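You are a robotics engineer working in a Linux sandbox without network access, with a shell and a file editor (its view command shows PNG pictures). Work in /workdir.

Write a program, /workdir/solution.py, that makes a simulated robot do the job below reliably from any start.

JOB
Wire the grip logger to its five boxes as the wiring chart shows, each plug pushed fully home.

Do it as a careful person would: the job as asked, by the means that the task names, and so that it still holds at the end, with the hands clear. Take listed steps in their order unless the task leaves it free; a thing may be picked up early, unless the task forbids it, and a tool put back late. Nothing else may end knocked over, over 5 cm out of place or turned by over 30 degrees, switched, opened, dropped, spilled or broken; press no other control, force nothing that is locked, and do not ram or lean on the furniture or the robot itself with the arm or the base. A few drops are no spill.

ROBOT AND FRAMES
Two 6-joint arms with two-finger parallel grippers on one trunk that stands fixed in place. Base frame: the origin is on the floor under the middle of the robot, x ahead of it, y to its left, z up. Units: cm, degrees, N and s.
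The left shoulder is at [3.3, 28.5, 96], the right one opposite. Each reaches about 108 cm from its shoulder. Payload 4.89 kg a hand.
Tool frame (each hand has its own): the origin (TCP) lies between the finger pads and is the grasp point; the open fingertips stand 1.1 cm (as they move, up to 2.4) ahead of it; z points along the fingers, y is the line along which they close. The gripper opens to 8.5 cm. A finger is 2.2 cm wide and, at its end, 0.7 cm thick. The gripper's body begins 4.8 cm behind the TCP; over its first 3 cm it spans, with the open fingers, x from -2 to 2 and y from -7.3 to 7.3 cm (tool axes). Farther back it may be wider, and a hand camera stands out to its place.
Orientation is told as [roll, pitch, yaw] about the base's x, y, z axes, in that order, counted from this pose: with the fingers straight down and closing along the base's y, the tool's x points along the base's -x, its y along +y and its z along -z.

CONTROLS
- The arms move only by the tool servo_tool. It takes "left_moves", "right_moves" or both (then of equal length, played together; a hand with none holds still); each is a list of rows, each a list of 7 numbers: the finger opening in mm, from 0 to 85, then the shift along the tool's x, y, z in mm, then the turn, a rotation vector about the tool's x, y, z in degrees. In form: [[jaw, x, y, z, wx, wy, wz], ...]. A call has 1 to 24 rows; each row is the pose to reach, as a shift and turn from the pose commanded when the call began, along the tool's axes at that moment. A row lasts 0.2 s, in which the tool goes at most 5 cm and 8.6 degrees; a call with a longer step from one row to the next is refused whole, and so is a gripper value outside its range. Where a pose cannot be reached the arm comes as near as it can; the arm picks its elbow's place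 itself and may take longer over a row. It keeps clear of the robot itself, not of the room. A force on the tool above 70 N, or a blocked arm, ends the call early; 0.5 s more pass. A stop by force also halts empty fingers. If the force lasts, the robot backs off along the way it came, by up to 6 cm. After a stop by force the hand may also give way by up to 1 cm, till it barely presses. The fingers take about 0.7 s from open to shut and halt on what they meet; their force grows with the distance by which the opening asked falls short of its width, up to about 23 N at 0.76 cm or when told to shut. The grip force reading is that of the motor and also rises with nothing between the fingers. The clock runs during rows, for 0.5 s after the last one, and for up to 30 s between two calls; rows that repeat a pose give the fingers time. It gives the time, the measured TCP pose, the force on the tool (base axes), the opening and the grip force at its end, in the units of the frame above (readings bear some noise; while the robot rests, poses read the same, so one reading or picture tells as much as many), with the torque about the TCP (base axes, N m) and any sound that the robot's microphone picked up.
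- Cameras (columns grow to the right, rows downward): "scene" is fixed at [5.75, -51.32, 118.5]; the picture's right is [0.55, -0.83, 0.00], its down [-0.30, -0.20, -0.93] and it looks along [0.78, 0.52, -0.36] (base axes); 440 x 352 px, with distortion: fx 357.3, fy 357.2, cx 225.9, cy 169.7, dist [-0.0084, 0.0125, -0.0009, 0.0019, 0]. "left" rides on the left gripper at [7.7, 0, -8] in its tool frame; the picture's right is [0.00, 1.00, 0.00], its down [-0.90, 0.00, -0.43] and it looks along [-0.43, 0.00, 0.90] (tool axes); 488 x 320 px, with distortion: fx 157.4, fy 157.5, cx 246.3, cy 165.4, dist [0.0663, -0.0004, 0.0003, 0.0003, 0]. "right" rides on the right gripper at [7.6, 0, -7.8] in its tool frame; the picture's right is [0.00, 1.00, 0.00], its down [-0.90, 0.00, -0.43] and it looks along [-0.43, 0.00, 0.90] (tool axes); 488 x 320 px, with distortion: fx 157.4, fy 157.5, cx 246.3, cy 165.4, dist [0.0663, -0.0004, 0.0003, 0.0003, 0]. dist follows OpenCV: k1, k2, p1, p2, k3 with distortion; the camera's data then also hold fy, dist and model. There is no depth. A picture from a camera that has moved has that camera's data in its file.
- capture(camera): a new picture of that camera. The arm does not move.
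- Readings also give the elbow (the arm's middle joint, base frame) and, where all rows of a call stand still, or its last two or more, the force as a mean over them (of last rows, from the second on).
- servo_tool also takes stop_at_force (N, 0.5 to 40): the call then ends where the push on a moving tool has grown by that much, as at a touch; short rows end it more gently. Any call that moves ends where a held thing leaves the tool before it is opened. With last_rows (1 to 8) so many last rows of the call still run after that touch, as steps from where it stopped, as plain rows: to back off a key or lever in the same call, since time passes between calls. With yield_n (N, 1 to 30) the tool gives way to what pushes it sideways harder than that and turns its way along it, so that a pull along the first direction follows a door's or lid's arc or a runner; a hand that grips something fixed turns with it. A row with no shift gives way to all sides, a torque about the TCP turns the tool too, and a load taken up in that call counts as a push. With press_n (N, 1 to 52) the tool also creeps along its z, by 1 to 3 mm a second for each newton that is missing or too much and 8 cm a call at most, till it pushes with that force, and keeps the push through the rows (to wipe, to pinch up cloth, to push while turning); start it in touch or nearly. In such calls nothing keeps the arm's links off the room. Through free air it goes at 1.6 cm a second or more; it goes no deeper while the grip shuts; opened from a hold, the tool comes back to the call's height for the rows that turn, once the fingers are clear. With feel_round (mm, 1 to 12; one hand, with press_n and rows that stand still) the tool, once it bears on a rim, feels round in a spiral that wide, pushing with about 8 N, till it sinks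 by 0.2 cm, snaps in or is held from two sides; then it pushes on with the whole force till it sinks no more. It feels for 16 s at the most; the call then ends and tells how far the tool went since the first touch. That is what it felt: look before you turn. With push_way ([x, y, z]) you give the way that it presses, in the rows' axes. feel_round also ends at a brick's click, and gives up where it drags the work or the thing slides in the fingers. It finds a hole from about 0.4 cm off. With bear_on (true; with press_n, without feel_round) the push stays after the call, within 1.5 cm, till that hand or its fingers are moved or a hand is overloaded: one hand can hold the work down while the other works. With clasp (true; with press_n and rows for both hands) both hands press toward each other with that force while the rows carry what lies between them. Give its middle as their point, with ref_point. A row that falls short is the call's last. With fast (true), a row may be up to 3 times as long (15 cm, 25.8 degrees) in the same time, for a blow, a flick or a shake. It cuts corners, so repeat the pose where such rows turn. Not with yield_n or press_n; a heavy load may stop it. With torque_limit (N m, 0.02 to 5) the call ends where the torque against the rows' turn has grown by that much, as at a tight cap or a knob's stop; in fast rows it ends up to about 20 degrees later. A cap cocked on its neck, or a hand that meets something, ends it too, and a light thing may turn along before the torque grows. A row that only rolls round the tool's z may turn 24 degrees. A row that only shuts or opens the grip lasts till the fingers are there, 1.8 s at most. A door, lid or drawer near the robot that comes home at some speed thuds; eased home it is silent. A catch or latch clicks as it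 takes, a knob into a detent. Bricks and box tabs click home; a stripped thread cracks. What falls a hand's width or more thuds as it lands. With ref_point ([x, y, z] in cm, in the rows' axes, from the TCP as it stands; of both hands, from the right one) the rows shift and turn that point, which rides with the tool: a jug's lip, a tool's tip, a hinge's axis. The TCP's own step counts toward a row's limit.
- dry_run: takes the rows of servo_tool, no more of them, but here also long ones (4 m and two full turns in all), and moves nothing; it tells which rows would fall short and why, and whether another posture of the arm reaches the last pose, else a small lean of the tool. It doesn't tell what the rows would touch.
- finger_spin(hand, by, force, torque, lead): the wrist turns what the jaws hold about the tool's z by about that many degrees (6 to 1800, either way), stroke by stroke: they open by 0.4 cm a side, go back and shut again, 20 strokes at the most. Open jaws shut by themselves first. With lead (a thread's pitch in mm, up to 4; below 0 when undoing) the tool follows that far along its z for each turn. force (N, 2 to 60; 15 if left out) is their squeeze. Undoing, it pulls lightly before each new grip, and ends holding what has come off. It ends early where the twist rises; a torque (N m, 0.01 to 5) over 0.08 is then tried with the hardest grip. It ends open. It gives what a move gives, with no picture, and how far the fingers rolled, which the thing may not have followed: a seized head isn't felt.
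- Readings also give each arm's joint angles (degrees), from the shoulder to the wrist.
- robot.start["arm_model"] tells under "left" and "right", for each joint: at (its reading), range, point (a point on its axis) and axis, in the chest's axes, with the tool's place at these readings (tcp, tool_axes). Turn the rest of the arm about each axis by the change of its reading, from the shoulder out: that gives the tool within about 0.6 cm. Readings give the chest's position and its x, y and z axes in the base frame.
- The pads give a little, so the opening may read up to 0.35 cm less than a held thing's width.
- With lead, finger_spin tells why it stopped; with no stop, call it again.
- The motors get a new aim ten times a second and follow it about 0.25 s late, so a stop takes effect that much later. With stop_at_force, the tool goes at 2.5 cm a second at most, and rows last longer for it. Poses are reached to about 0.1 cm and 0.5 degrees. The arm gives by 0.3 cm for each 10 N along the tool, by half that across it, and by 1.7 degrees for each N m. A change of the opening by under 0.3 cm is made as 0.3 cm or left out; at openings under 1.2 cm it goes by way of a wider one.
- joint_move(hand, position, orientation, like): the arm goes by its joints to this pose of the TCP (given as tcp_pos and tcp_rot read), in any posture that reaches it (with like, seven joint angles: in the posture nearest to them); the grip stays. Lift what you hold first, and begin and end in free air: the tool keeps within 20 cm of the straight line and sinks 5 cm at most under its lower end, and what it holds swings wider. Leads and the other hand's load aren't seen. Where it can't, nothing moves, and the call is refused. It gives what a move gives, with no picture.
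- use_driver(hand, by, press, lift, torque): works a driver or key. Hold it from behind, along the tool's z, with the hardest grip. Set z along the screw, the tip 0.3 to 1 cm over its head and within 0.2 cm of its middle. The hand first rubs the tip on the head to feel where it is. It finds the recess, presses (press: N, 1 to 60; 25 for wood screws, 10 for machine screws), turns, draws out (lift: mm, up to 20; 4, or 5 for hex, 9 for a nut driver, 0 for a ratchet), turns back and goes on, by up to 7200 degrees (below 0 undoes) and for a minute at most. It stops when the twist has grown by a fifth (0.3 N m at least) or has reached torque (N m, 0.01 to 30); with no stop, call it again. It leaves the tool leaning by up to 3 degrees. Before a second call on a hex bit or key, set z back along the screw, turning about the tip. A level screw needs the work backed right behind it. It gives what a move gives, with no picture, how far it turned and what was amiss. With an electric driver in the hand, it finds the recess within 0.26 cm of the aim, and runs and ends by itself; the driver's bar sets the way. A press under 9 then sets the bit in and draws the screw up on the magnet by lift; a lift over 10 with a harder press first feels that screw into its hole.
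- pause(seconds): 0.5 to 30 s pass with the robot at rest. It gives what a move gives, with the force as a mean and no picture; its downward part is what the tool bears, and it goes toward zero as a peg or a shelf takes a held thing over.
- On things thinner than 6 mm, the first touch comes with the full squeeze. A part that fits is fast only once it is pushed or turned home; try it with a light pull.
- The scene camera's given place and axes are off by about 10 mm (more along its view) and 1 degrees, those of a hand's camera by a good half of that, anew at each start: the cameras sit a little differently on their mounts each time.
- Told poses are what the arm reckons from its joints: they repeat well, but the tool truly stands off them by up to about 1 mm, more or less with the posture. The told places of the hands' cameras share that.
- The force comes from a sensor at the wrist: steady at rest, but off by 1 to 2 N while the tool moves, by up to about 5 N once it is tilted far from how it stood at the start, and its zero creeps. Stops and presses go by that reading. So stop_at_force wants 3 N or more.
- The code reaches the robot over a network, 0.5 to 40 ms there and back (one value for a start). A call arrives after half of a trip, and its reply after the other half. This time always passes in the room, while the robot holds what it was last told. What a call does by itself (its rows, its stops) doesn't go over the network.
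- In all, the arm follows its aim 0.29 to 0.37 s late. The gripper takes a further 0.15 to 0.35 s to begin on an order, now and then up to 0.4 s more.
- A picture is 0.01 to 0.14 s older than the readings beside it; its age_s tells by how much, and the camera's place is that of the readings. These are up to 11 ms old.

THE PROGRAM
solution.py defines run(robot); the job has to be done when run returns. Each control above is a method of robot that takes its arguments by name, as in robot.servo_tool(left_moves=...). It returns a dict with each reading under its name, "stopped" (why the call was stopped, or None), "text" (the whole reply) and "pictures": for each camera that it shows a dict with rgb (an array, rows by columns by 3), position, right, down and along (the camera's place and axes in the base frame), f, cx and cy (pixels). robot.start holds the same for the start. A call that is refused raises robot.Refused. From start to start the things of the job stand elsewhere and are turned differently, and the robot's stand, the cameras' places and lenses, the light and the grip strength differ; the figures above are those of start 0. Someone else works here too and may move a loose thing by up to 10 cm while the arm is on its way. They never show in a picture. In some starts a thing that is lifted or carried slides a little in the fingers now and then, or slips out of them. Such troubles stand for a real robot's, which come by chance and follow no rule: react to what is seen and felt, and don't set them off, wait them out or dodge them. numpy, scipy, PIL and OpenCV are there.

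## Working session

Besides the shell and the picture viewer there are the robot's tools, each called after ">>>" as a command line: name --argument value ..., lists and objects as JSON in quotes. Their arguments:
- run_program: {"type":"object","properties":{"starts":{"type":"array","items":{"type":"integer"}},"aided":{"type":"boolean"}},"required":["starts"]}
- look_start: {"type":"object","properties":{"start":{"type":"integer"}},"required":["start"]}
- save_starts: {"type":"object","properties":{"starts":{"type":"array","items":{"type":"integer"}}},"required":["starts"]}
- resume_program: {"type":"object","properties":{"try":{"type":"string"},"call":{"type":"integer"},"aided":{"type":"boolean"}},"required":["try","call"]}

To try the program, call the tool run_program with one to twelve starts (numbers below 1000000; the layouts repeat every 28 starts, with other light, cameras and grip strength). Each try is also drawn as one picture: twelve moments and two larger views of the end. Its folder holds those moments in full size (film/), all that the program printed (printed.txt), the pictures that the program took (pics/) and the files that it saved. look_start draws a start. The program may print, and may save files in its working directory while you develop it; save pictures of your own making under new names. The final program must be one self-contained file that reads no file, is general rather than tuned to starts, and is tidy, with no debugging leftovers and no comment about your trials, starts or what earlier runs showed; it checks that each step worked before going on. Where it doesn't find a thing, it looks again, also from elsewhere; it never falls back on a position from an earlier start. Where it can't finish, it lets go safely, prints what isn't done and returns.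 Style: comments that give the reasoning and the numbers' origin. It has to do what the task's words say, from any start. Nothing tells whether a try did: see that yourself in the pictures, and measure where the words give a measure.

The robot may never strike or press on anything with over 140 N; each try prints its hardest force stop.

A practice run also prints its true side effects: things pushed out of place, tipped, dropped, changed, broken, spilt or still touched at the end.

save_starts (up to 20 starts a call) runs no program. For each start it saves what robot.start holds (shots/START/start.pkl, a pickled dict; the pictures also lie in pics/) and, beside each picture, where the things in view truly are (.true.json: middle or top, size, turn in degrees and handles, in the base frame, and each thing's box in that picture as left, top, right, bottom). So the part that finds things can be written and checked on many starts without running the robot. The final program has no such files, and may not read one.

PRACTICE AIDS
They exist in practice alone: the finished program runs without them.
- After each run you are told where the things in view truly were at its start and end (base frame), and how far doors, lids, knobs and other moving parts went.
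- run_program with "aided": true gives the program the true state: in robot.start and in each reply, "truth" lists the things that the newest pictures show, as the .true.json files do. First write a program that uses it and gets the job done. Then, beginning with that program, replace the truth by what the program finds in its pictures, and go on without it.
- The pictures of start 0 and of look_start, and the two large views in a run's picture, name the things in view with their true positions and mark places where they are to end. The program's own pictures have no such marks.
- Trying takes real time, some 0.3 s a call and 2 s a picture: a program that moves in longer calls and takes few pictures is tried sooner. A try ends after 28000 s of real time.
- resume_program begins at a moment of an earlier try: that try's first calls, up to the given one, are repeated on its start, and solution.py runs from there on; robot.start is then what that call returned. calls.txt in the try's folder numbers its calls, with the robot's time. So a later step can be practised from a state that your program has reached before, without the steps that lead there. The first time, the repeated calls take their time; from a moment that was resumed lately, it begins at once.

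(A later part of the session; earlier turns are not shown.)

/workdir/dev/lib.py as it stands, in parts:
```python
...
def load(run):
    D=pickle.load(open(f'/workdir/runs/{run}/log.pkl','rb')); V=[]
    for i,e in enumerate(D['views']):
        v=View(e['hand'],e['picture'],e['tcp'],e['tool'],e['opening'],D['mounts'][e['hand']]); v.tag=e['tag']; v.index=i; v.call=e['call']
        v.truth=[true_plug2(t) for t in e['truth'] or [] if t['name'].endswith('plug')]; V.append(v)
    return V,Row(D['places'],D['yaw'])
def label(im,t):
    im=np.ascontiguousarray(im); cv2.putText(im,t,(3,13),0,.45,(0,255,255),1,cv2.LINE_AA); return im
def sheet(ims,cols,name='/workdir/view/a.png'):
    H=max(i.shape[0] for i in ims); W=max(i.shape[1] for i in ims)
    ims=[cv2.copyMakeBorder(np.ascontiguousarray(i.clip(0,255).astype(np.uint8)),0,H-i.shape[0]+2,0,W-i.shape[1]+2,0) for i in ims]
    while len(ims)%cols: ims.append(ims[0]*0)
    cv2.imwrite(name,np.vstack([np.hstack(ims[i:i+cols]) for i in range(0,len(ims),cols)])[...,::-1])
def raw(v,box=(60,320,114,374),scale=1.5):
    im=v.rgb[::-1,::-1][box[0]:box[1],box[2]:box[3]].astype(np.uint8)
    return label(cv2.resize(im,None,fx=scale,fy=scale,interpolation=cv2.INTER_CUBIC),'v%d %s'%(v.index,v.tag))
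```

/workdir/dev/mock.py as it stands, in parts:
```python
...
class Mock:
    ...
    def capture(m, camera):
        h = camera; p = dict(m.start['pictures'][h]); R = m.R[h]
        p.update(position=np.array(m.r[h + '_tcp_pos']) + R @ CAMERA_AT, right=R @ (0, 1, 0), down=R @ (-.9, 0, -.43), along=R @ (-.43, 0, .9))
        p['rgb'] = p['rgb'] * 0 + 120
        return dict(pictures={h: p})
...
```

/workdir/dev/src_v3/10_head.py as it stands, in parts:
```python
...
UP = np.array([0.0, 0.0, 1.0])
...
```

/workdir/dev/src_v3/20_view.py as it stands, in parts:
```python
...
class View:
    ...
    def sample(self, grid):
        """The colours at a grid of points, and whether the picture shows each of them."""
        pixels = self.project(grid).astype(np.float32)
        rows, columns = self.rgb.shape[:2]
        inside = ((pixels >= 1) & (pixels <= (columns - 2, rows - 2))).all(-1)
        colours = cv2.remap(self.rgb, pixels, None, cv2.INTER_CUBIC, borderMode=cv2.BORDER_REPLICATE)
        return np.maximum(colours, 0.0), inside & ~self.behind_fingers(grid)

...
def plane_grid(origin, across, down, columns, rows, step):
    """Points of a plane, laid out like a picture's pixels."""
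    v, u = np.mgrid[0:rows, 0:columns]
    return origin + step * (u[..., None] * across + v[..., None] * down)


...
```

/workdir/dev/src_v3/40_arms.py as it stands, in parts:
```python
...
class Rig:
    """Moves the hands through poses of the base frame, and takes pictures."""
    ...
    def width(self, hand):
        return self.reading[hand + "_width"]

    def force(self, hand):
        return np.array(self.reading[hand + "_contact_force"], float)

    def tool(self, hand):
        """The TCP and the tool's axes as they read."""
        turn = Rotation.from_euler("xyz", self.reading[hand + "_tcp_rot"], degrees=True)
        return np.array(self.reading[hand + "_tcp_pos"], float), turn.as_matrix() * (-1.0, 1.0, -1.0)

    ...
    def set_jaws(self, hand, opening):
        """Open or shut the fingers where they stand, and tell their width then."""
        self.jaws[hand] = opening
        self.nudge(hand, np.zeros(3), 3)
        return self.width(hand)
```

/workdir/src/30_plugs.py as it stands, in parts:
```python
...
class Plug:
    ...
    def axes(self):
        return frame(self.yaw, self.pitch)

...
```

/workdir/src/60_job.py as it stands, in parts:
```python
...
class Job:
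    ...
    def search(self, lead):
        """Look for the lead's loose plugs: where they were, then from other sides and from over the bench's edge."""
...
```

View /workdir/view/a.png

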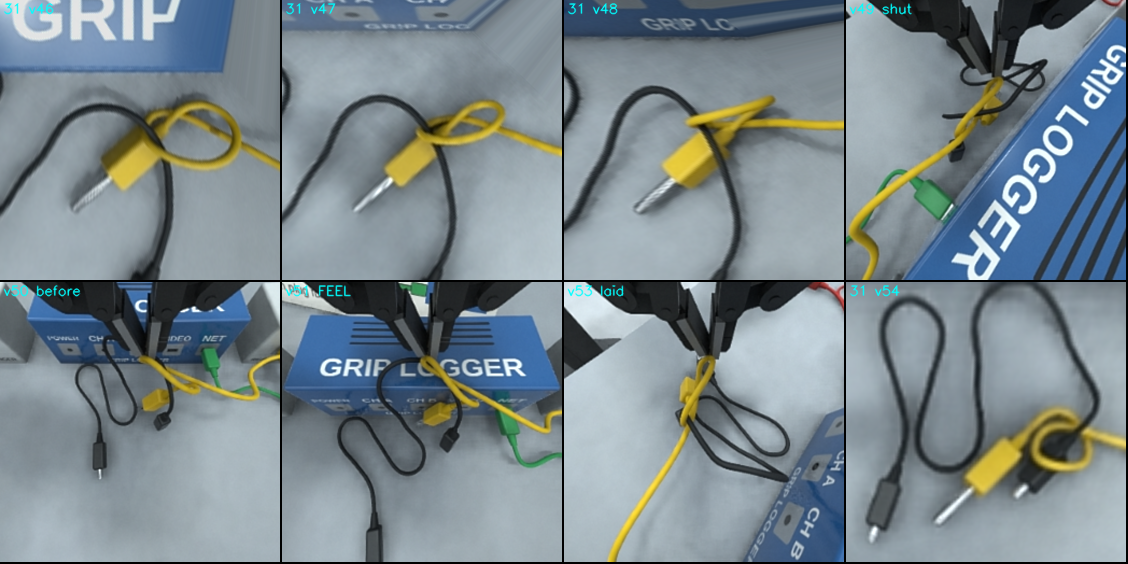

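```bash
cd /workdir && cat > dev/downs.py <<'E'
import glob,re,sys,numpy as np
rows=[]
for d in sorted(glob.glob('/workdir/runs/0*_start*')):
    if int(d.split('/')[-1][:3])<int(sys.argv[1]): continue
    try: L=open(d+'/dev.txt').read().split('\n')
    except: continue
    pick=''
    for i,l in enumerate(L):
        if ' pick ' in l: pick=l
        m=re.search(r' down \[.*?\] F \[(.*?)\]',l)
        if m:
            F=np.array(m.group(1).split(),float)
            nxt=' || '.join(x.strip()[:150] for x in L[i+1:i+3] if 'shut' in x or 'STOP' in x)
            rows.append((np.linalg.norm(F),F,d.split('/')[-1],l.split()[1],pick.split('pick')[-1],nxt))
print(len(rows)); print(np.histogram([r[0] for r in rows],[0,1,1.5,2,2.5,3,4,6,10,100]))
for r in sorted(rows,key=lambda r:-r[0])[:int(sys.argv[2])]:
    w=re.search(r' w ([\d.]+)',r[5]); Fs=re.search(r'shut .*? F (\[.*?\])',r[5])
    print(r[1],r[2],r[3],r[4][:75],'->',w and w.group(1),Fs and Fs.group(1),'STOP'*('STOP' in r[5]))
E
python3 dev/downs.py 10 28; grep -l "passed its limit" runs/*/dev.txt | while read f; do echo $f; grep -B3 "passed its limit" $f | cut -c1-200; done
```

```text
1020
(array([528, 321, 118,  31,   6,  11,   3,   2,   0]), array([  0. ,   1. ,   1.5,   2. ,   2.5,   3. ,   4. ,   6. ,  10. ,
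       100. ]))
[1.7 1.3 6.5] 012_start19 c409  L yaw147 t-4 a-0.4 D | -0.4:8^ 0.5:6^ 1.5:14^ -1.8:24^ -3.0:48 2.9:7 -> 1.52 [-1.3  0.8  6.2] 
[-1.6 -0.9  6.4] 012_start20 c211  R yaw-118 t6 a-0.6 D | -0.6:44^ 0.5:47^ 1.3:48^ -1.6:38 -2.8:40 -> 1.73 [-0.5  0.7  3.8] 
[ 1.1 -2.3  5. ] 014_start28 c425  L yaw35 t6 a-0.4 D | -0.4:3^ 0.5:8^ 1.5:14 -1.8:13^ -3.0:18 2.9:8 -> 0.0 [-1.   2.5  2. ] 
[2.8 1.7 2.9] 014_start28 c399  L yaw35 t6 a-0.4 D | -0.4:3^ 0.5:8^ 1.5:14 -1.8:13^ -3.0:18 2.9:8 -> 1.48 [2.1 1.3 2.9] 
[-3.3 -0.7  2.5] 012_start19 c513  L yaw64 t12 a-0.4 D | -0.4:1^ 0.5:2^ 1.5:2 -1.8:16^ -3.0:43 2.9:5 -> 1.52 [-1.   0.   0.2] 
[-0.9  0.1  3.8] 012_start3 c186  R yaw-16 t6 a-0.4 D | -0.4:7^ 0.5:9^ 1.5:12^ -1.8:23^ -3.0:30 2.9:8 -> 1.51 [-0.2  0.6  2.8] 
[1.5 0.2 3.6] 013_start14 c226  R yaw-161 t6 a-0.6 D | -0.6:2^ 0.5:1^ 1.3:2 -1.6:6^ -2.8:19 -> 1.73 [0.7 0.6 3.3] 
[-1.2  2.   3. ] 017_start31 c638  L yaw122 t6 a-0.4 D | -0.4:0 0.5:1 1.5:2 -1.8:3 -3.0:5 2.9:3 -> 1.52 [-1.1 -2.5  2.9] 
[0.1 0.2 3.7] 017_start31 c174  L yaw132 t0 a-0.4 D | -0.4:6^ 0.5:1^ 1.5:2 -1.8:33^ -3.0:42+3 2.9:3 -> 1.52 [0.7 0.5 4.1] STOP
[-2.5 -0.8  2.5] 014_start26 c95  R yaw17 t12 a0.5 B | -0.4:0 0.5:1 1.5:2 -1.8:3 -3.0:5 2.9:3 -> 1.52 [-1.6 -0.7  0.6] 
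[-0.1  0.4  3.5] 017_start47 c400  L yaw145 t-4 a2.9  | -0.4:18^+13 0.5:36^ 1.5:41^ -1.8:13^+16 -3.0:35+16 2. -> 0.61 [-0.8 -2.1  4.6] 
[0.7 0.6 3.3] 013_start11 c310  L yaw-2 t6 a2.9 B | -0.4:35^+8 0.5:52^ 1.5:38^ -1.8:6^+22 -3.0:21+22 2.9:5 -> 0.65 [0.4 0.3 4.3] 
[ 0.6 -2.7  1.8] 014_start28 c1394  L yaw0 t6 a-3.0  | 0.5:8^ 1.5:14 -1.8:13^ -3.0:18 2.9:8 -> 0.28 [ 1.2 -1.2  1.4] 
[ 0.6 -1.2  2.8] 012_start19 c460  L yaw105 t6 a-0.4 D | -0.4:6^ 0.5:2^ 1.5:13^ -1.8:11^ -3.0:43 2.9:7 -> 1.52 [ 1.2 -1.4  3.1] STOP
[-1.1 -1.   2.7] 017_start52 c501  L yaw98 t6 a-0.4 D | -0.4:0 0.5:1 1.5:2 -1.8:3 -3.0:6 2.9:3 -> 0.63 [-9.4 -5.2  7.3] 
[1.4 1.3 2.4] 011_start5 c346  L yaw-155 t6 a-0.4 D | -0.4:2^ 0.5:12^ 1.7:3^ -1.8:23^ -3.0:36 2.9:4 -> 1.53 [1.5 1.5 2.6] STOP
[-0.8 -2.7  0.9] 014_start28 c386  L yaw35 t6 a1.5  | -0.4:14^ 0.5:5^ 1.5:3^ -1.8:25^ -3.0:10+7 2.9:9 -> None None 
[ 0.3 -2.7  0. ] 014_start28 c1058  L yaw15 t6 a-3.0  | 0.5:8^ 1.5:14 -1.8:13^ -3.0:18 2.9:8 -> 1.68 [-1.   0.5 -0.3] 
[ 0.3 -0.4  2.6] 017_start52 c664  R yaw75 t0 a-0.6 D | -0.6:5^ 0.5:1 1.3:2 -1.6:11^ -2.8:20 -> 2.03 [-0.9 -1.1  1.8] 
[-0.6 -2.5  0.6] 014_start28 c1302  L yaw30 t6 a-3.0  | 0.5:8^ 1.5:14 -1.8:13^ -3.0:18 2.9:8 -> 0.28 [-0.1 -2.2  0.9] 
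[ 0.4 -0.5  2.5] 011_start5 c371  L yaw-137 t6 a1.7  | -0.4:12^ 0.5:12^ 1.7:4^ -1.8:8^ -3.0:9 2.9:18 -> 1.48 [0.4 0.4 1.4] 
[ 0.8 -2.3  0.6] 014_start28 c1502  L yaw0 t6 a-3.0  | 0.5:8^ 1.5:14 -1.8:13^ -3.0:18 2.9:8 -> 0.33 [ 1.5 -0.1  0.6] 
[ 0.6 -2.4  0.3] 014_start28 c1572  L yaw0 t6 a-3.0  | 0.5:8^ 1.5:14 -1.8:13^ -3.0:18 2.9:8 -> 1.52 [ 0.9 -2.5  0.6] 
[ 0.1 -2.4  0.6] 014_start28 c1438  L yaw0 t6 a-3.0  | 0.5:8^ 1.5:14 -1.8:13^ -3.0:18 2.9:8 -> 0.68 [0.6 6.2 0.1] 
[ 0.1 -2.3  0.9] 014_start28 c1458  L yaw0 t6 a-3.0  | 0.5:8^ 1.5:14 -1.8:13^ -3.0:18 2.9:8 -> 0.2 [1.9 0.9 0.5] 
[-0.3  0.5  2.4] 014_start25 c151  R yaw172 t6 a-0.4 D | -0.4:9^+5 0.5:14^ 1.5:16^ -1.8:4^+12 -3.0:6+13 2.9:7 -> None None 
[-2.2  0.1  1.1] 014_start25 c459  L yaw112 t6 a-0.4 D | -0.4:0 0.5:1 1.5:2 -1.8:3 -3.0:6 2.9:3 -> 1.52 [-0.7  1.5  0.8] 
[-0.5 -2.3  0.7] 014_start28 c1000  L yaw15 t6 a-3.0  | 0.5:8^ 1.5:14 -1.8:13^ -3.0:18 2.9:8 -> 0.75 [-5.3  1.3  0.7] 
runs/009_start0/dev.txt
  783 c478     before [80.58  2.37 79.71] F [-0.7 -0.8  0.7] w 1.64   v155 TRUE red [81.4  2.5 77.7] off [ 0.82  0.13 -2.01] dyaw -0 pitch 0
  784 c479     near [81.11  2.31 79.67] F [-0.8 -1.2  0.3] w 1.64   rel [-3.25 -0.02 -0.02]
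  786 c480     probe [81.93  2.34 79.7 ] F [-0.8 -0.8  0.5] w 1.64   rel [-2.43  0.01  0.01]
  786 c481     STOP stopped in row 4 (left hand): the force on the tool passed its limit at 70 N (the readings are from after the stop); the commanded pose is now the measured one
runs/011_start5/dev.txt
  628 c344 pick L yaw-155 t6 a-0.4 D | -0.4:2^ 0.5:12^ 1.7:3^ -1.8:23^ -3.0:36 2.9:4
  633 c346     down [80.14 24.77 77.08] F [1.4 1.3 2.4] w 2.65  
  635 c348     shut [80.17 24.79 77.04] F [1.5 1.5 2.6] w 1.53   v84 TRUE red [79.52 24.38 74.8 ] off [ 0.77  0.1  -2.24] dyaw 0 pitch 0
  635 c349     STOP stopped in row 6 (left hand): the force on the tool passed its limit at 70 N (the readings are from after the stop); the commanded pose is now the measured one
--
  650 c355 pick L yaw-151 t6 a-0.4 D | -0.4:1^ 0.5:2^ 1.7:4^ -1.8:23^ -3.0:41 2.9:10
  655 c357     down [80.5  23.61 77.04] F [0.2 1.3 1.2] w 2.6  
  657 c359     shut [80.47 23.5  77.09] F [-0.1  0.8  2.7] w 1.53   v87 TRUE red [79.68 23.05 74.8 ] off [ 0.91  0.01 -2.29] dyaw 1 pitch 0
  657 c360     STOP stopped in row 4 (left hand): the force on the tool passed its limit at 70 N (the readings are from after the stop); the commanded pose is now the measured one
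runs/012_start19/dev.txt
  830 c458 pick L yaw105 t6 a-0.4 D | -0.4:6^ 0.5:2^ 1.5:13^ -1.8:11^ -3.0:43 2.9:7
  837 c460     down [78.24 19.66 77.15] F [ 0.6 -1.2  2.8] w 2.64  
  839 c462     shut [78.22 19.62 77.1 ] F [ 1.2 -1.4  3.1] w 1.52   v120 TRUE red [77.18 22.29 75.36] off [ 2.85  0.3  -1.74] dyaw 10 pitch -4
  839 c463     STOP stopped in row 18 (left hand): the force on the tool passed its limit at 70 N (the readings are from after the stop); the commanded pose is now the measured one
runs/017_start31/dev.txt
  312 c171   measure v46 n3 m0.75/0.86 p0 l0.00 | true p0 d [-0.07  0.09 -0.05] y0
  312 c171 pick L yaw132 t0 a-0.4 D | -0.4:6^ 0.5:1^ 1.5:2 -1.8:33^ -3.0:42+3 2.9:3
  322 c174     down [79.26  4.27 77.01] F [0.1 0.2 3.7] w 2.65  
  322 c175     STOP stopped in row 2 (left hand): the force on the tool passed its limit at 336 N (the readings are from after the stop); the commanded pose is now the measured one
```

```bash
cd /workdir && cat dev/x_jam.py dev/build.py; grep -n "" runs/017_start31/dev.txt | sed -n '/r(75/,$p' | grep -nE "CH A|push|pull|before|BLOCKED|laid|shut" | head -50 | cut -c1-220
```

```text
def run(robot):
    rig = Rig(robot); hand = 'right'; rig.jaws[hand] = 0.0; X = np.array([1.0, 0, 0])
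    def show(tag):
        r = rig.reading; print(tag, rig.tool(hand)[0], r['right_tcp_rot'], 'F', rig.force(hand), 'T', r['right_wrist_torque'], rig.width(hand))
    def truth():
        r = robot.capture(camera=hand); print('   ', [(t['centre'], t['tilt'], t['yaw']) for t in r['truth'] if t['name'] == 'yellow plug' and t['centre'][1] > -12])
    def aim(f, give=0.0):
        F = rig.force(hand); s = (f + F[0]) / 31; rig.nudge(hand, s * X + give * F * (0, 1, 1), math.ceil(abs(s) / .35) or 1)
    aim(1); rig.set_jaws(hand, 2.0); rig.set_jaws(hand, 0.0); show('shut')
    aim(22); show('push')
    for k in range(8):
        aim(22, 1 / 100); show('give')
    truth()
import glob, sys, re
text = ''.join(open(f).read().rstrip('\n') + '\n' for f in sorted(glob.glob('/workdir/src/*.py')))
text = re.sub(r'\n+(# -{20})', r'\n\n\n\1', text)
if sys.argv[1] == 'final':
    text = ''.join(l for l in text.splitlines(True) if not l.rstrip().endswith('#D'))
else:
    text += open('/workdir/dev/hooks.py').read()
    if len(sys.argv) > 2: text += '\n' + open(sys.argv[2]).read()
compile(text, 'solution.py', 'exec')
open('/workdir/solution.py', 'w').write(text)
print(len(text.splitlines()), 'lines')
11:12:   69 c34     shut [ 71.69 -20.05  76.74] F [0.  0.1 0.5] w 1.52   v18 TRUE green [ 71.24 -19.92  74.7 ] off [-0.45 -0.1  -2.04] dyaw -180 pitch 0
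14:15:   77 c37     laid [ 67.28 -19.67  76.77] F [-0.1  0.4  0.3] w 1.48   v19 TRUE green [ 66.84 -20.07  74.7 ] off [-0.59 -0.02 -2.07] dyaw -180 pitch 1
21:22:  104 c52     shut [ 67.85 -19.73  76.73] F [0.6 0.1 0.4] w 1.52   v24 TRUE green [ 66.95 -19.99  74.7 ] off [ 0.94  0.02 -2.03] dyaw -1 pitch 0
23:24:  120 c56     before [ 82.25 -35.38  79.7 ] F [0.5 0.4 0. ] w 1.52   v25 TRUE green [ 83.15 -35.4   77.6 ] off [ 0.9  -0.02 -2.1 ] dyaw -1 pitch 0
24:25:  126 c61     push 0.02 24.2 1.52 5 [-0.   -3.03  4.3 ]
25:26:  128 c63     pull 0 -5.9
26:27:  129 c64     push 0.02 24.2 1.52 1 [-0.   -3.23  3.7 ]
27:28:  136 c69     push 0.03 23.9 1.48 2 [-0.   -0.63  3.6 ]
35:36:  163 c85     shut [72.53 -9.17 76.74] F [ 0.5  0.2 -0.2] w 1.52   v30 TRUE green [72.32 -8.55 74.7 ] off [ 0.66 -0.   -2.04] dyaw 0 pitch 0
37:38:  173 c88     before [82.21 -5.61 79.72] F [0.2 0.4 0.4] w 1.52   v31 TRUE green [83.05 -5.7  77.7 ] off [ 0.84 -0.09 -2.02] dyaw 0 pitch 1
38:39:  176 c91     push 1.2 22.4 1.52 3 [-0.   -1.93  2.8 ]
39:40:  178 c93     pull 0 -0.0
42:43:  186 c97     push 0.17 25.9 1.48 2 [-0.01 -4.24  5.2 ]
43:44:  188 c99     pull 0 -3.2
44:45:  189 c100     push 0.15 24.9 1.48 1 [-0.01 -4.23  3.9 ]
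45:46:  197 c106     push -0.29 21.8 1.48 3 [-0.   -1.13  2.2 ]
53:54:  226 c122     shut [79.53 -4.93 76.63] F [0.5 0.1 0.6] w 0.65   v37 TRUE yellow [82.47 -4.17 74.8 ] off [ 3.04 -0.02 -1.83] dyaw -180 pitch 0
56:57:  235 c125     laid [ 74.65 -12.07  76.65] F [ 0.5 -0.1  0. ] w 0.65   v38 TRUE yellow [ 76.99 -10.22  74.8 ] off [ 2.98 -0.09 -1.85] dyaw 180 pitch 0
63:64:  266 c140     shut [79.   -5.74 76.74] F [ 0.5 -0.2  1. ] w 1.52   v43 TRUE yellow [78.42 -6.03 74.8 ] off [ 0.65  0.03 -1.94] dyaw 0 pitch 0
65:66:  276 c144     before [ 80.46 -15.42  79.59] F [ 0.1 -0.2  0.1] w 1.52   v44 TRUE yellow [ 81.1 -15.5  77.6] off [ 0.64 -0.08 -1.99] dyaw -0 pitch 0
66:67:  286 c152     push -0.11 26.8 1.52 8 [-0.01 -3.84  4.3 ]
67:68:  288 c154     pull 0 -6.1
68:69:  289 c155     push -0.11 26.4 1.52 1 [-0.01 -4.14  3.9 ]
69:70:  296 c160     push -0.12 23.6 1.48 2 [-0.   -0.83  3.8 ]
78:79:  324 c176     shut [81.68  3.53 84.87] F [0.7 0.5 4.1] w 1.52 stopped in row 2 (left hand): the force on the too  v49
80:81:  335 c180     before [80.81  3.18 87.75] F [ 0.6  0.4 -0.4] w 1.45   v50
81:82:  343 c186     push -0.7 0.2 1.45 6 [0.  0.7 0.1]
82:83:  344 c188     pull 0 0.6
85:86:  357 c190     push -3.89 1.2 1.48 0 [-0.  -0.   0.3]
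86:87:  360 c192     pull 0 1.1
87:88:  360 c193     BLOCKED [88.47  3.22 87.74] F [-0.5  0.6  0.6] w 1.45   v52
90:91:  381 c199     laid [74.78  7.24 84.93] F [-0.6 -0.1  1.1] w 1.45   v53
97:98:  409 c214     shut [74.32  4.41 77.09] F [0.  0.  1.4] w 1.52   v58 TRUE yellow [74.01  4.95 74.8 ] off [ 0.61 -0.16 -2.29] dyaw 169 pitch 0
100:101:  417 c217     laid [68.53  1.3  77.08] F [-0.5  0.7  1.3] w 1.52   v59 TRUE yellow [68.82  2.   74.8 ] off [ 0.23 -0.72 -2.28] dyaw 129 pitch 0
107:108:  448 c232     shut [70.33  0.3  77.05] F [ 0.6 -0.3  0.9] w 1.55   v64 TRUE yellow [69.73  0.67 74.8 ] off [ 0.7   0.07 -2.25] dyaw 1 pitch 0
109:110:  459 c236     before [80.62  3.2  79.92] F [-0.3  0.2  0.7] w 1.55   v65 TRUE yellow [81.4   3.25 77.7 ] off [ 0.78  0.05 -2.22] dyaw -3 pitch 0
110:111:  465 c241     push 1.34 23.5 1.52 5 [ -0.01 -10.03   3.7 ]
111:112:  467 c243     pull 0 -3.5
112:113:  471 c247     push 1.09 23.1 1.52 4 [-0.   -2.83  1.7 ]
113:114:  480 c253     push 0.03 23.5 1.52 3 [-0.   -1.73  1.3 ]
121:122:  507 c269     shut [ 66.12 -25.89  76.74] F [-0.2  0.3  0.5] w 1.68   v70 TRUE white [ 65.66 -26.15  74.6 ] off [-0.52 -0.08 -2.14] dyaw -180 pitch 0
124:125:  516 c272     laid [ 67.3  -14.28  76.79] F [-0.4  0.   0.1] w 1.68   v71 TRUE white [ 66.89 -14.    74.61] off [-0.5  -0.05 -2.18] dyaw -180 pitch 2
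131:132:  543 c287     shut [ 67.58 -14.57  76.73] F [ 0.8 -0.1  0.3] w 1.68   v76 TRUE white [ 66.88 -14.11  74.6 ] off [ 0.84  0.05 -2.13] dyaw -0 pitch 0
133:134:  558 c291     before [82.73 -1.32 79.8 ] F [0.5 0.6 0.2] w 1.73   v77 TRUE white [83.55 -1.4  77.6 ] off [ 0.82 -0.08 -2.2 ] dyaw 0 pitch 1
134:135:  564 c295     push -0.04 23.5 1.68 4 [-0.01 -5.93  1.2 ]
135:136:  566 c297     pull 0 -2.5
136:137:  567 c298     push -0.03 21.8 1.68 1 [-0.01 -7.13  0.7 ]
137:138:  574 c303     push -0.06 23.8 1.68 2 [-0.   -1.83  2.4 ]
145:146:  602 c319     shut [ 69.48 -30.64  76.66] F [-0.1 -0.3  0.8] w 1.73   v82 TRUE white [ 68.92 -31.53  74.6 ] off [ 1.05 -0.01 -2.06] dyaw -1 pitch 0
147:148:  614 c322     before [ 82.65 -25.37  79.73] F [0.2 0.2 0.1] w 1.73   v83 TRUE white [ 83.65 -25.4   77.6 ] off [ 1.   -0.03 -2.13] dyaw -1 pitch 0
```

```bash
cd /workdir && cat > dev/x_spike.py <<'E'
def run(robot):
    rig = Rig(robot); hand = 'left'; rig.jaws[hand] = 2.65
    def show(tag):
        r = rig.reading; print(tag, rig.tool(hand)[0], 'F', rig.force(hand), 'T', r['left_wrist_torque'], 'w', rig.width(hand), r['left_finger_force'], r['stopped'])
    show('start')
    for w in (2.3, 1.95, 1.6, 1.25, 0.0):
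        rig.set_jaws(hand, w); show('jaw %.2f' % w)
        robot.capture(camera=hand)
E
python3 dev/build.py dev dev/x_spike.py; grep -n "CH A" runs/017_start31/dev.txt | head; sed -n '/TASK red/,$p' runs/017_start31/dev.txt | head -48 | cut -c1-200
```

```text
1704 lines
224:  890 c471 TASK red [75.1  32.86 74.75] 178 CH A
245:  993 c525 TASK red [74.63 26.64 74.75] -139 CH A
287: 1170 c635 TASK red [86.51  7.49 77.56] 0 AGAIN CH A
  890 c471 TASK red [75.1  32.86 74.75] 178 CH A
  901 c477   stock v117 r(75,33,178)0.86 r(75,44,176)0.74
  901 c477   measure v116 n3 m0.77/0.86 p0 l0.00 | true p0 d [-0.12  0.12  0.05] y-1
  901 c477 pick L yaw-170 t6 a-0.4 D/13 | -0.4:0 0.5:1 1.5:2 -1.8:3 -3.0:10 2.9:3
  910 c480     down [75.68 32.51 76.65] F [-0.2  0.9  1.2] w 2.88  
  912 c482     shut [75.68 32.51 76.65] F [-0.4  0.7  1. ] w 1.52   v119 TRUE red [74.79 32.36 74.8 ] off [ 0.91  0.   -1.85] dyaw 0 pitch 0
  927 c484     carried [80.59  7.5  81.99] F [-0.4  0.6  0.1] w 1.52  
  929 c486     before [80.58  7.52 79.45] F [-0.5  1.6  1.3] w 1.52   v120 TRUE red [81.5   7.52 77.6 ] off [ 0.92 -0.   -1.85] dyaw -1 pitch 0
  937 c493     push 0.47 23.8 1.48 7 [-0.   -1.13  4.9 ]
  939 c495     pull 0 -2.8
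  940 c496     push 0.47 24.6 1.48 1 [0.   0.77 4.  ]
  947 c501     push 0.46 24.2 1.48 2 [-0.   -0.03  2.5 ]
  955 c505     push 0.46 25.3 1.48 1 [0.   2.36 2.5 ]
  961 c509     push 0.46 26.1 1.52 1 [0.   3.06 3.2 ]
  967 c514     push 0.42 22.9 1.48 2 [0.   0.57 2.5 ]
  967 c515     BLOCKED [83.98  7.33 79.71] F [-23.4   2.2   3.8] w 1.48   v121 TRUE red [84.7   7.4  77.62] off [ 0.72  0.07 -2.09] dyaw -0 pitch -1
  971 c517 lay [75.   26.94 76.65] -140 0.0
  982 c519     carried [76.9  28.51 79.15] F [-1.5 -0.1  1.1] w 1.52  
  982 c520     STOP stopped in row 10 (left hand): the force on the tool changed by as much as was asked; the commanded pose now lies on the row's line, as far along as the tool got
  985 c521     laid [75.08 26.91 76.87] F [-0.2 -0.3  1.5] w 1.52 stopped in row 10 (left hand): the force on the to  v122 TRUE red [74.49 26.38 74.78] off [ 0.79  0.03 -2.09] dyaw 0 pitch 1
  993 c525   stock v123 r(72,37,-151)0.85 r(75,27,-139)0.74
  993 c525 TASK red [74.63 26.64 74.75] -139 CH A
 1002 c531   stock v125 r(75,26,-141)0.80 r(72,37,-151)0.71
 1002 c531   measure v124 n3 m0.79/0.80 p0 l0.00 | true p0 d [-0.11  0.21 -0.05] y0
 1002 c531 pick L yaw-140 t6 a-0.4 D | -0.4:0 0.5:1 1.5:2 -1.8:3 -3.0:5 2.9:3
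 1011 c534     down [75.17 26.7  76.72] F [0.3 0.4 0.9] w 2.6  
 1013 c536     shut [75.17 26.69 76.72] F [0.4 0.3 1.1] w 1.52   v127 TRUE red [74.59 26.28 74.8 ] off [ 0.71 -0.06 -1.92] dyaw -0 pitch 0
 1026 c538     carried [80.59  7.47 82.05] F [-0.5  0.4  0.7] w 1.52  
 1028 c540     before [80.6   7.47 79.48] F [-0.7  0.5  1.5] w 1.52   v128 TRUE red [81.3   7.5  77.57] off [ 0.7   0.03 -1.91] dyaw -0 pitch 2
 1035 c546     push 1.19 22.1 1.52 6 [-0.   -1.73  3.2 ]
 1037 c548     pull 0 -6.1
 1038 c549     push 1.07 23.5 1.48 1 [-0.   -0.13  4.1 ]
 1047 c556     push 0.23 23.7 1.48 4 [0.   0.67 1.5 ]
 1052 c559 SEATED
 1055 c561   stock v129 r(70,35,123)0.83
 1055 c561 TASK red [70.37 34.66 74.75] 123 LEFT FINGER
 1065 c567   stock v131 r(70,34,121)0.86
 1065 c567   measure v130 n3 m0.79/0.86 p0 l0.00 | true p0 d [-0.08  0.11  0.05] y0
 1065 c567 pick L yaw122 t6 a-0.4 D | -0.4:0 0.5:1 1.5:2 -1.8:3 -3.0:5 2.9:3
 1074 c570     down [70.51 33.93 76.72] F [-1.6 -0.3  0.6] w 2.55  
 1076 c572     shut [70.53 33.92 76.73] F [-0.7  0.1  1.3] w 1.48   v133 TRUE red [70.18 34.44 74.8 ] off [ 0.63  0.02 -1.93] dyaw -0 pitch 0
 1087 c574     carried [80.57 22.71 82.06] F [-0.2  0.7  1.2] w 1.52  
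 1089 c576     before [80.56 22.61 79.5 ] F [-0.7  0.3  0.9] w 1.52   v134 TRUE red [81.2 22.6 77.5] off [ 0.64 -0.01 -2.  ] dyaw 0 pitch 0
 1097 c583     push 0.02 22.9 1.48 7 [-0.   -1.23  5.4 ]
 1099 c585     pull 0 -3.1
 1100 c586     push 0.02 22.0 1.48 1 [-0.   -0.93  5.7 ]
 1107 c591     push 0.02 22.6 1.48 2 [0.   0.67 2.5 ]
 1112 c594 SEATED
```

>>> resume_program --try "017_start31" --call 174 --aided true

```text
start 31: the program ran to its end; ended at 334 s after 10 calls; force stops 1, the hardest at 70 N; side effects: lg yellow lead b is still touched; picture: runs/018_start31/film.png
truly, at the start (base frame, cm): black lead middle [79.2, 12.7, 74.7]; black plug middle [71.4, 4.6, 74.6], turned 84.0 degrees; black plug middle [72.4, 15.9, 74.7], turned 86.0 degrees; red lead middle [82.6, 35.4, 74.3]; red plug middle [74.0, 32.7, 74.7], turned 88.0 degrees; red plug middle [74.4, 44.1, 74.7], turned 88.0 degrees; yellow lead middle [84.5, 2.3, 76.2]; yellow plug middle [81.6, -4.5, 74.7], turned 103.0 degrees; yellow plug middle [79.0, 6.6, 74.8], turned 103.0 degrees; white lead middle [75.4, -28.8, 74.2]; white plug middle [69.9, -36.9, 74.5], turned 111.0 degrees; white plug middle [65.9, -26.3, 74.5], turned 111.0 degrees; green lead middle [79.9, -15.8, 74.3]; green plug middle [71.2, -19.9, 74.6], turned 61.0 degrees; green plug middle [76.7, -10.0, 74.6], turned 61.0 degrees
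truly, at the end (base frame, cm): black lead middle [80.3, 8.8, 74.8]; black plug middle [71.0, 4.1, 74.6], turned 69.0 degrees; black plug middle [74.4, 13.3, 74.7], turned 70.0 degrees; red lead middle [82.6, 35.4, 74.3]; yellow lead middle [81.4, -5.9, 76.9]; yellow plug middle [78.0, 5.7, 74.8], turned 42.0 degrees; white lead middle [75.4, -28.8, 74.2]; white plug middle [69.9, -36.9, 74.5], turned 111.0 degrees; white plug middle [65.9, -26.3, 74.5], turned 111.0 degrees; green lead middle [77.1, -20.9, 75.4]; green plug middle [85.2, -35.5, 77.6], turned -90.0 degrees; green plug middle [85.1, -6.0, 77.5], turned -85.0 degrees; wiring chart middle [112.3, 11.0, 87.3], turned -104.0 degrees
start [79.28  4.26 76.99] F [0.1 0.2 3.7] T [-0.15, 0.0, 0.01] w 2.65 1.1 None
jaw 2.30 [79.29  4.24 76.94] F [-0.1  0.2  1.9] T [-0.11, 0.02, 0.01] w 2.2 2.1 None
jaw 1.95 [79.29  4.23 76.96] F [-0.1  0.3  1.8] T [-0.09, 0.01, 0.01] w 1.95 5.8 None
jaw 1.60 [79.28  4.23 76.97] F [0.1 0.3 1.8] T [-0.11, 0.06, 0.0] w 1.85 9.5 None
jaw 1.25 [79.28  4.21 76.96] F [0.2 0.7 2. ] T [-0.15, 0.03, 0.0] w 1.68 16.1 None
jaw 0.00 [79.36  4.21 77.2 ] F [-0.3  2.1  2.9] T [-0.13, 0.05, -0.02] w 1.52 36.3 stopped in row 1 (left hand): the force on the tool passed its limit at 70 N (the readings are from after the stop); the commanded pose is now the measured one
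```

```bash
cd /workdir && export OMP_NUM_THREADS=1 OPENBLAS_NUM_THREADS=1 && sed -n '/AGAIN CH A/,+12p' runs/017_start31/dev.txt | cut -c1-200; python3 - <<'E'
exec(open('/workdir/dev/lib.py').read())
V,row=load('017_start31')
print(len(V),[(v.index,v.tag) for v in V[112:]])
ims=[raw(V[i],box=(120,320,144,344),scale=1.9) for i in (120,121,128)]
s=row.sockets[3]
for i in (114,115,123,129,130,131,132,135,136,137,138):
    v=V[i]
    left=row.axes[:,1]
    g=plane_grid(s.place+left*7+UP*5,-left,-UP,280,200,0.05)
    c,sh=v.sample(g)
    if sh.mean()>.7 and v.eye[0]<84: ims.append(label(c.clip(0,255).astype(np.uint8),'v%d'%i))
sheet(ims,3)
E
```

```text
 1170 c635 TASK red [86.51  7.49 77.56] 0 AGAIN CH A
 1174 c638     down [84.3   7.55 79.57] F [-1.2  2.   3. ] w 2.6  
 1176 c640     shut [84.34  7.41 79.57] F [-1.1 -2.5  2.9] w 1.52   v138 TRUE red [84.7   7.42 77.6 ] off [ 0.36  0.01 -1.97] dyaw -1 pitch 0
 1178 c641     push -0.05 22.0 1.48 1 [0.01 4.17 3.8 ]
 1184 c645     push -0.09 22.9 1.48 1 [0.   0.57 3.9 ]
 1188 c648 TASK yellow [86.5   3.13 77.6 ] 0 AGAIN CH B
 1192 c651     down [84.4   3.17 79.56] F [-0.1  0.8  1.6] w 2.48  
 1194 c653     shut [84.37  3.04 79.57] F [-0.1 -2.3  1.5] w 1.52   v139 TRUE yellow [86.7   3.08 77.6 ] off [ 2.33  0.06 -1.97] dyaw -174 pitch 0
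 1196 c655     push -0.17 25.2 1.52 2 [0.01 4.17 3.5 ]
 1203 c659     push -0.17 23.4 1.52 1 [0.   0.37 3.7 ]
 1208 c662 TASK white [86.5  -1.27 77.6 ] 0 AGAIN VIDEO
 1214 c665     down [84.39 -1.28 79.76] F [-0.2  0.3  0. ] w 2.67  
 1216 c667     shut [84.38 -1.32 79.76] F [-0.3 -1.7  0.2] w 1.73   v140 TRUE white [85.15 -1.4  77.6 ] off [ 0.77 -0.08 -2.16] dyaw -0 pitch 0
145 [(112, ''), (113, 'shut'), (114, 'before'), (115, ''), (116, ''), (117, ''), (118, ''), (119, 'shut'), (120, 'before'), (121, 'BLOCKED'), (122, 'laid'), (123, ''), (124, ''), (125, ''), (126, ''), (127, 'shut'), (128, 'before'), (129, ''), (130, ''), (131, ''), (132, ''), (133, 'shut'), (134, 'before'), (135, 'shut'), (136, 'shut'), (137, 'shut'), (138, 'shut'), (139, 'shut'), (140, 'shut'), (141, 'shut'), (142, 'shut'), (143, 'shut'), (144, 'shut')]
```

View /workdir/view/a.png

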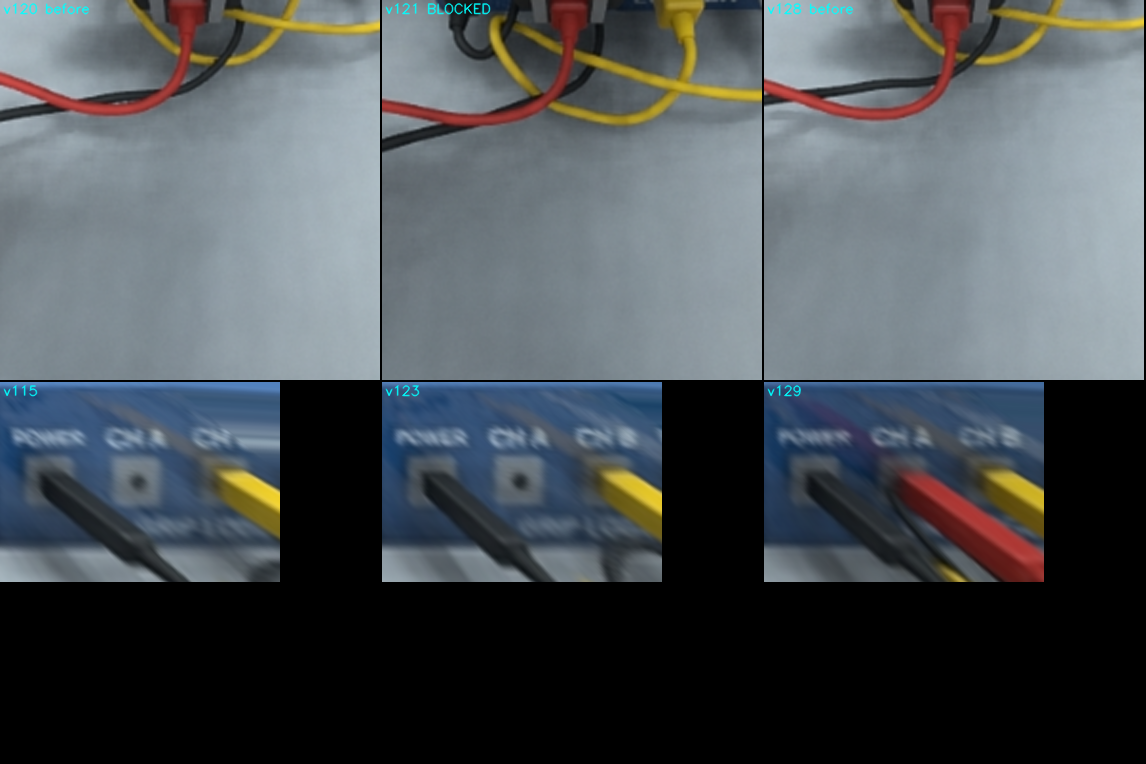

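```bash
cd /workdir && export OMP_NUM_THREADS=1 OPENBLAS_NUM_THREADS=1 && python3 - <<'E'
exec(open('/workdir/dev/lib.py').read())
V,row=load('017_start31')
ims=[]
for i in (114,115,123,124,129,138):
    v=V[i]; ims.append(raw(v,box=(0,320,0,488),scale=1.0 )); print(i,v.eye)
sheet(ims,2)
E
ls runs/017_start31/film
```

```text
114 [73.99 12.27 86.81]
115 [68.32 38.96 98.87]
123 [68.39 35.73 98.88]
124 [68.07 39.26 95.05]
129 [68.26 37.03 99.  ]
138 [75.71  7.76 86.52]
00_0s.png
01_69s.png
02_104s.png
03_157s.png
04_235s.png
05_292s.png
06_420s.png
07_519s.png
08_728s.png
09_1033s.png
10_1146s.png
11_1309s.png
```

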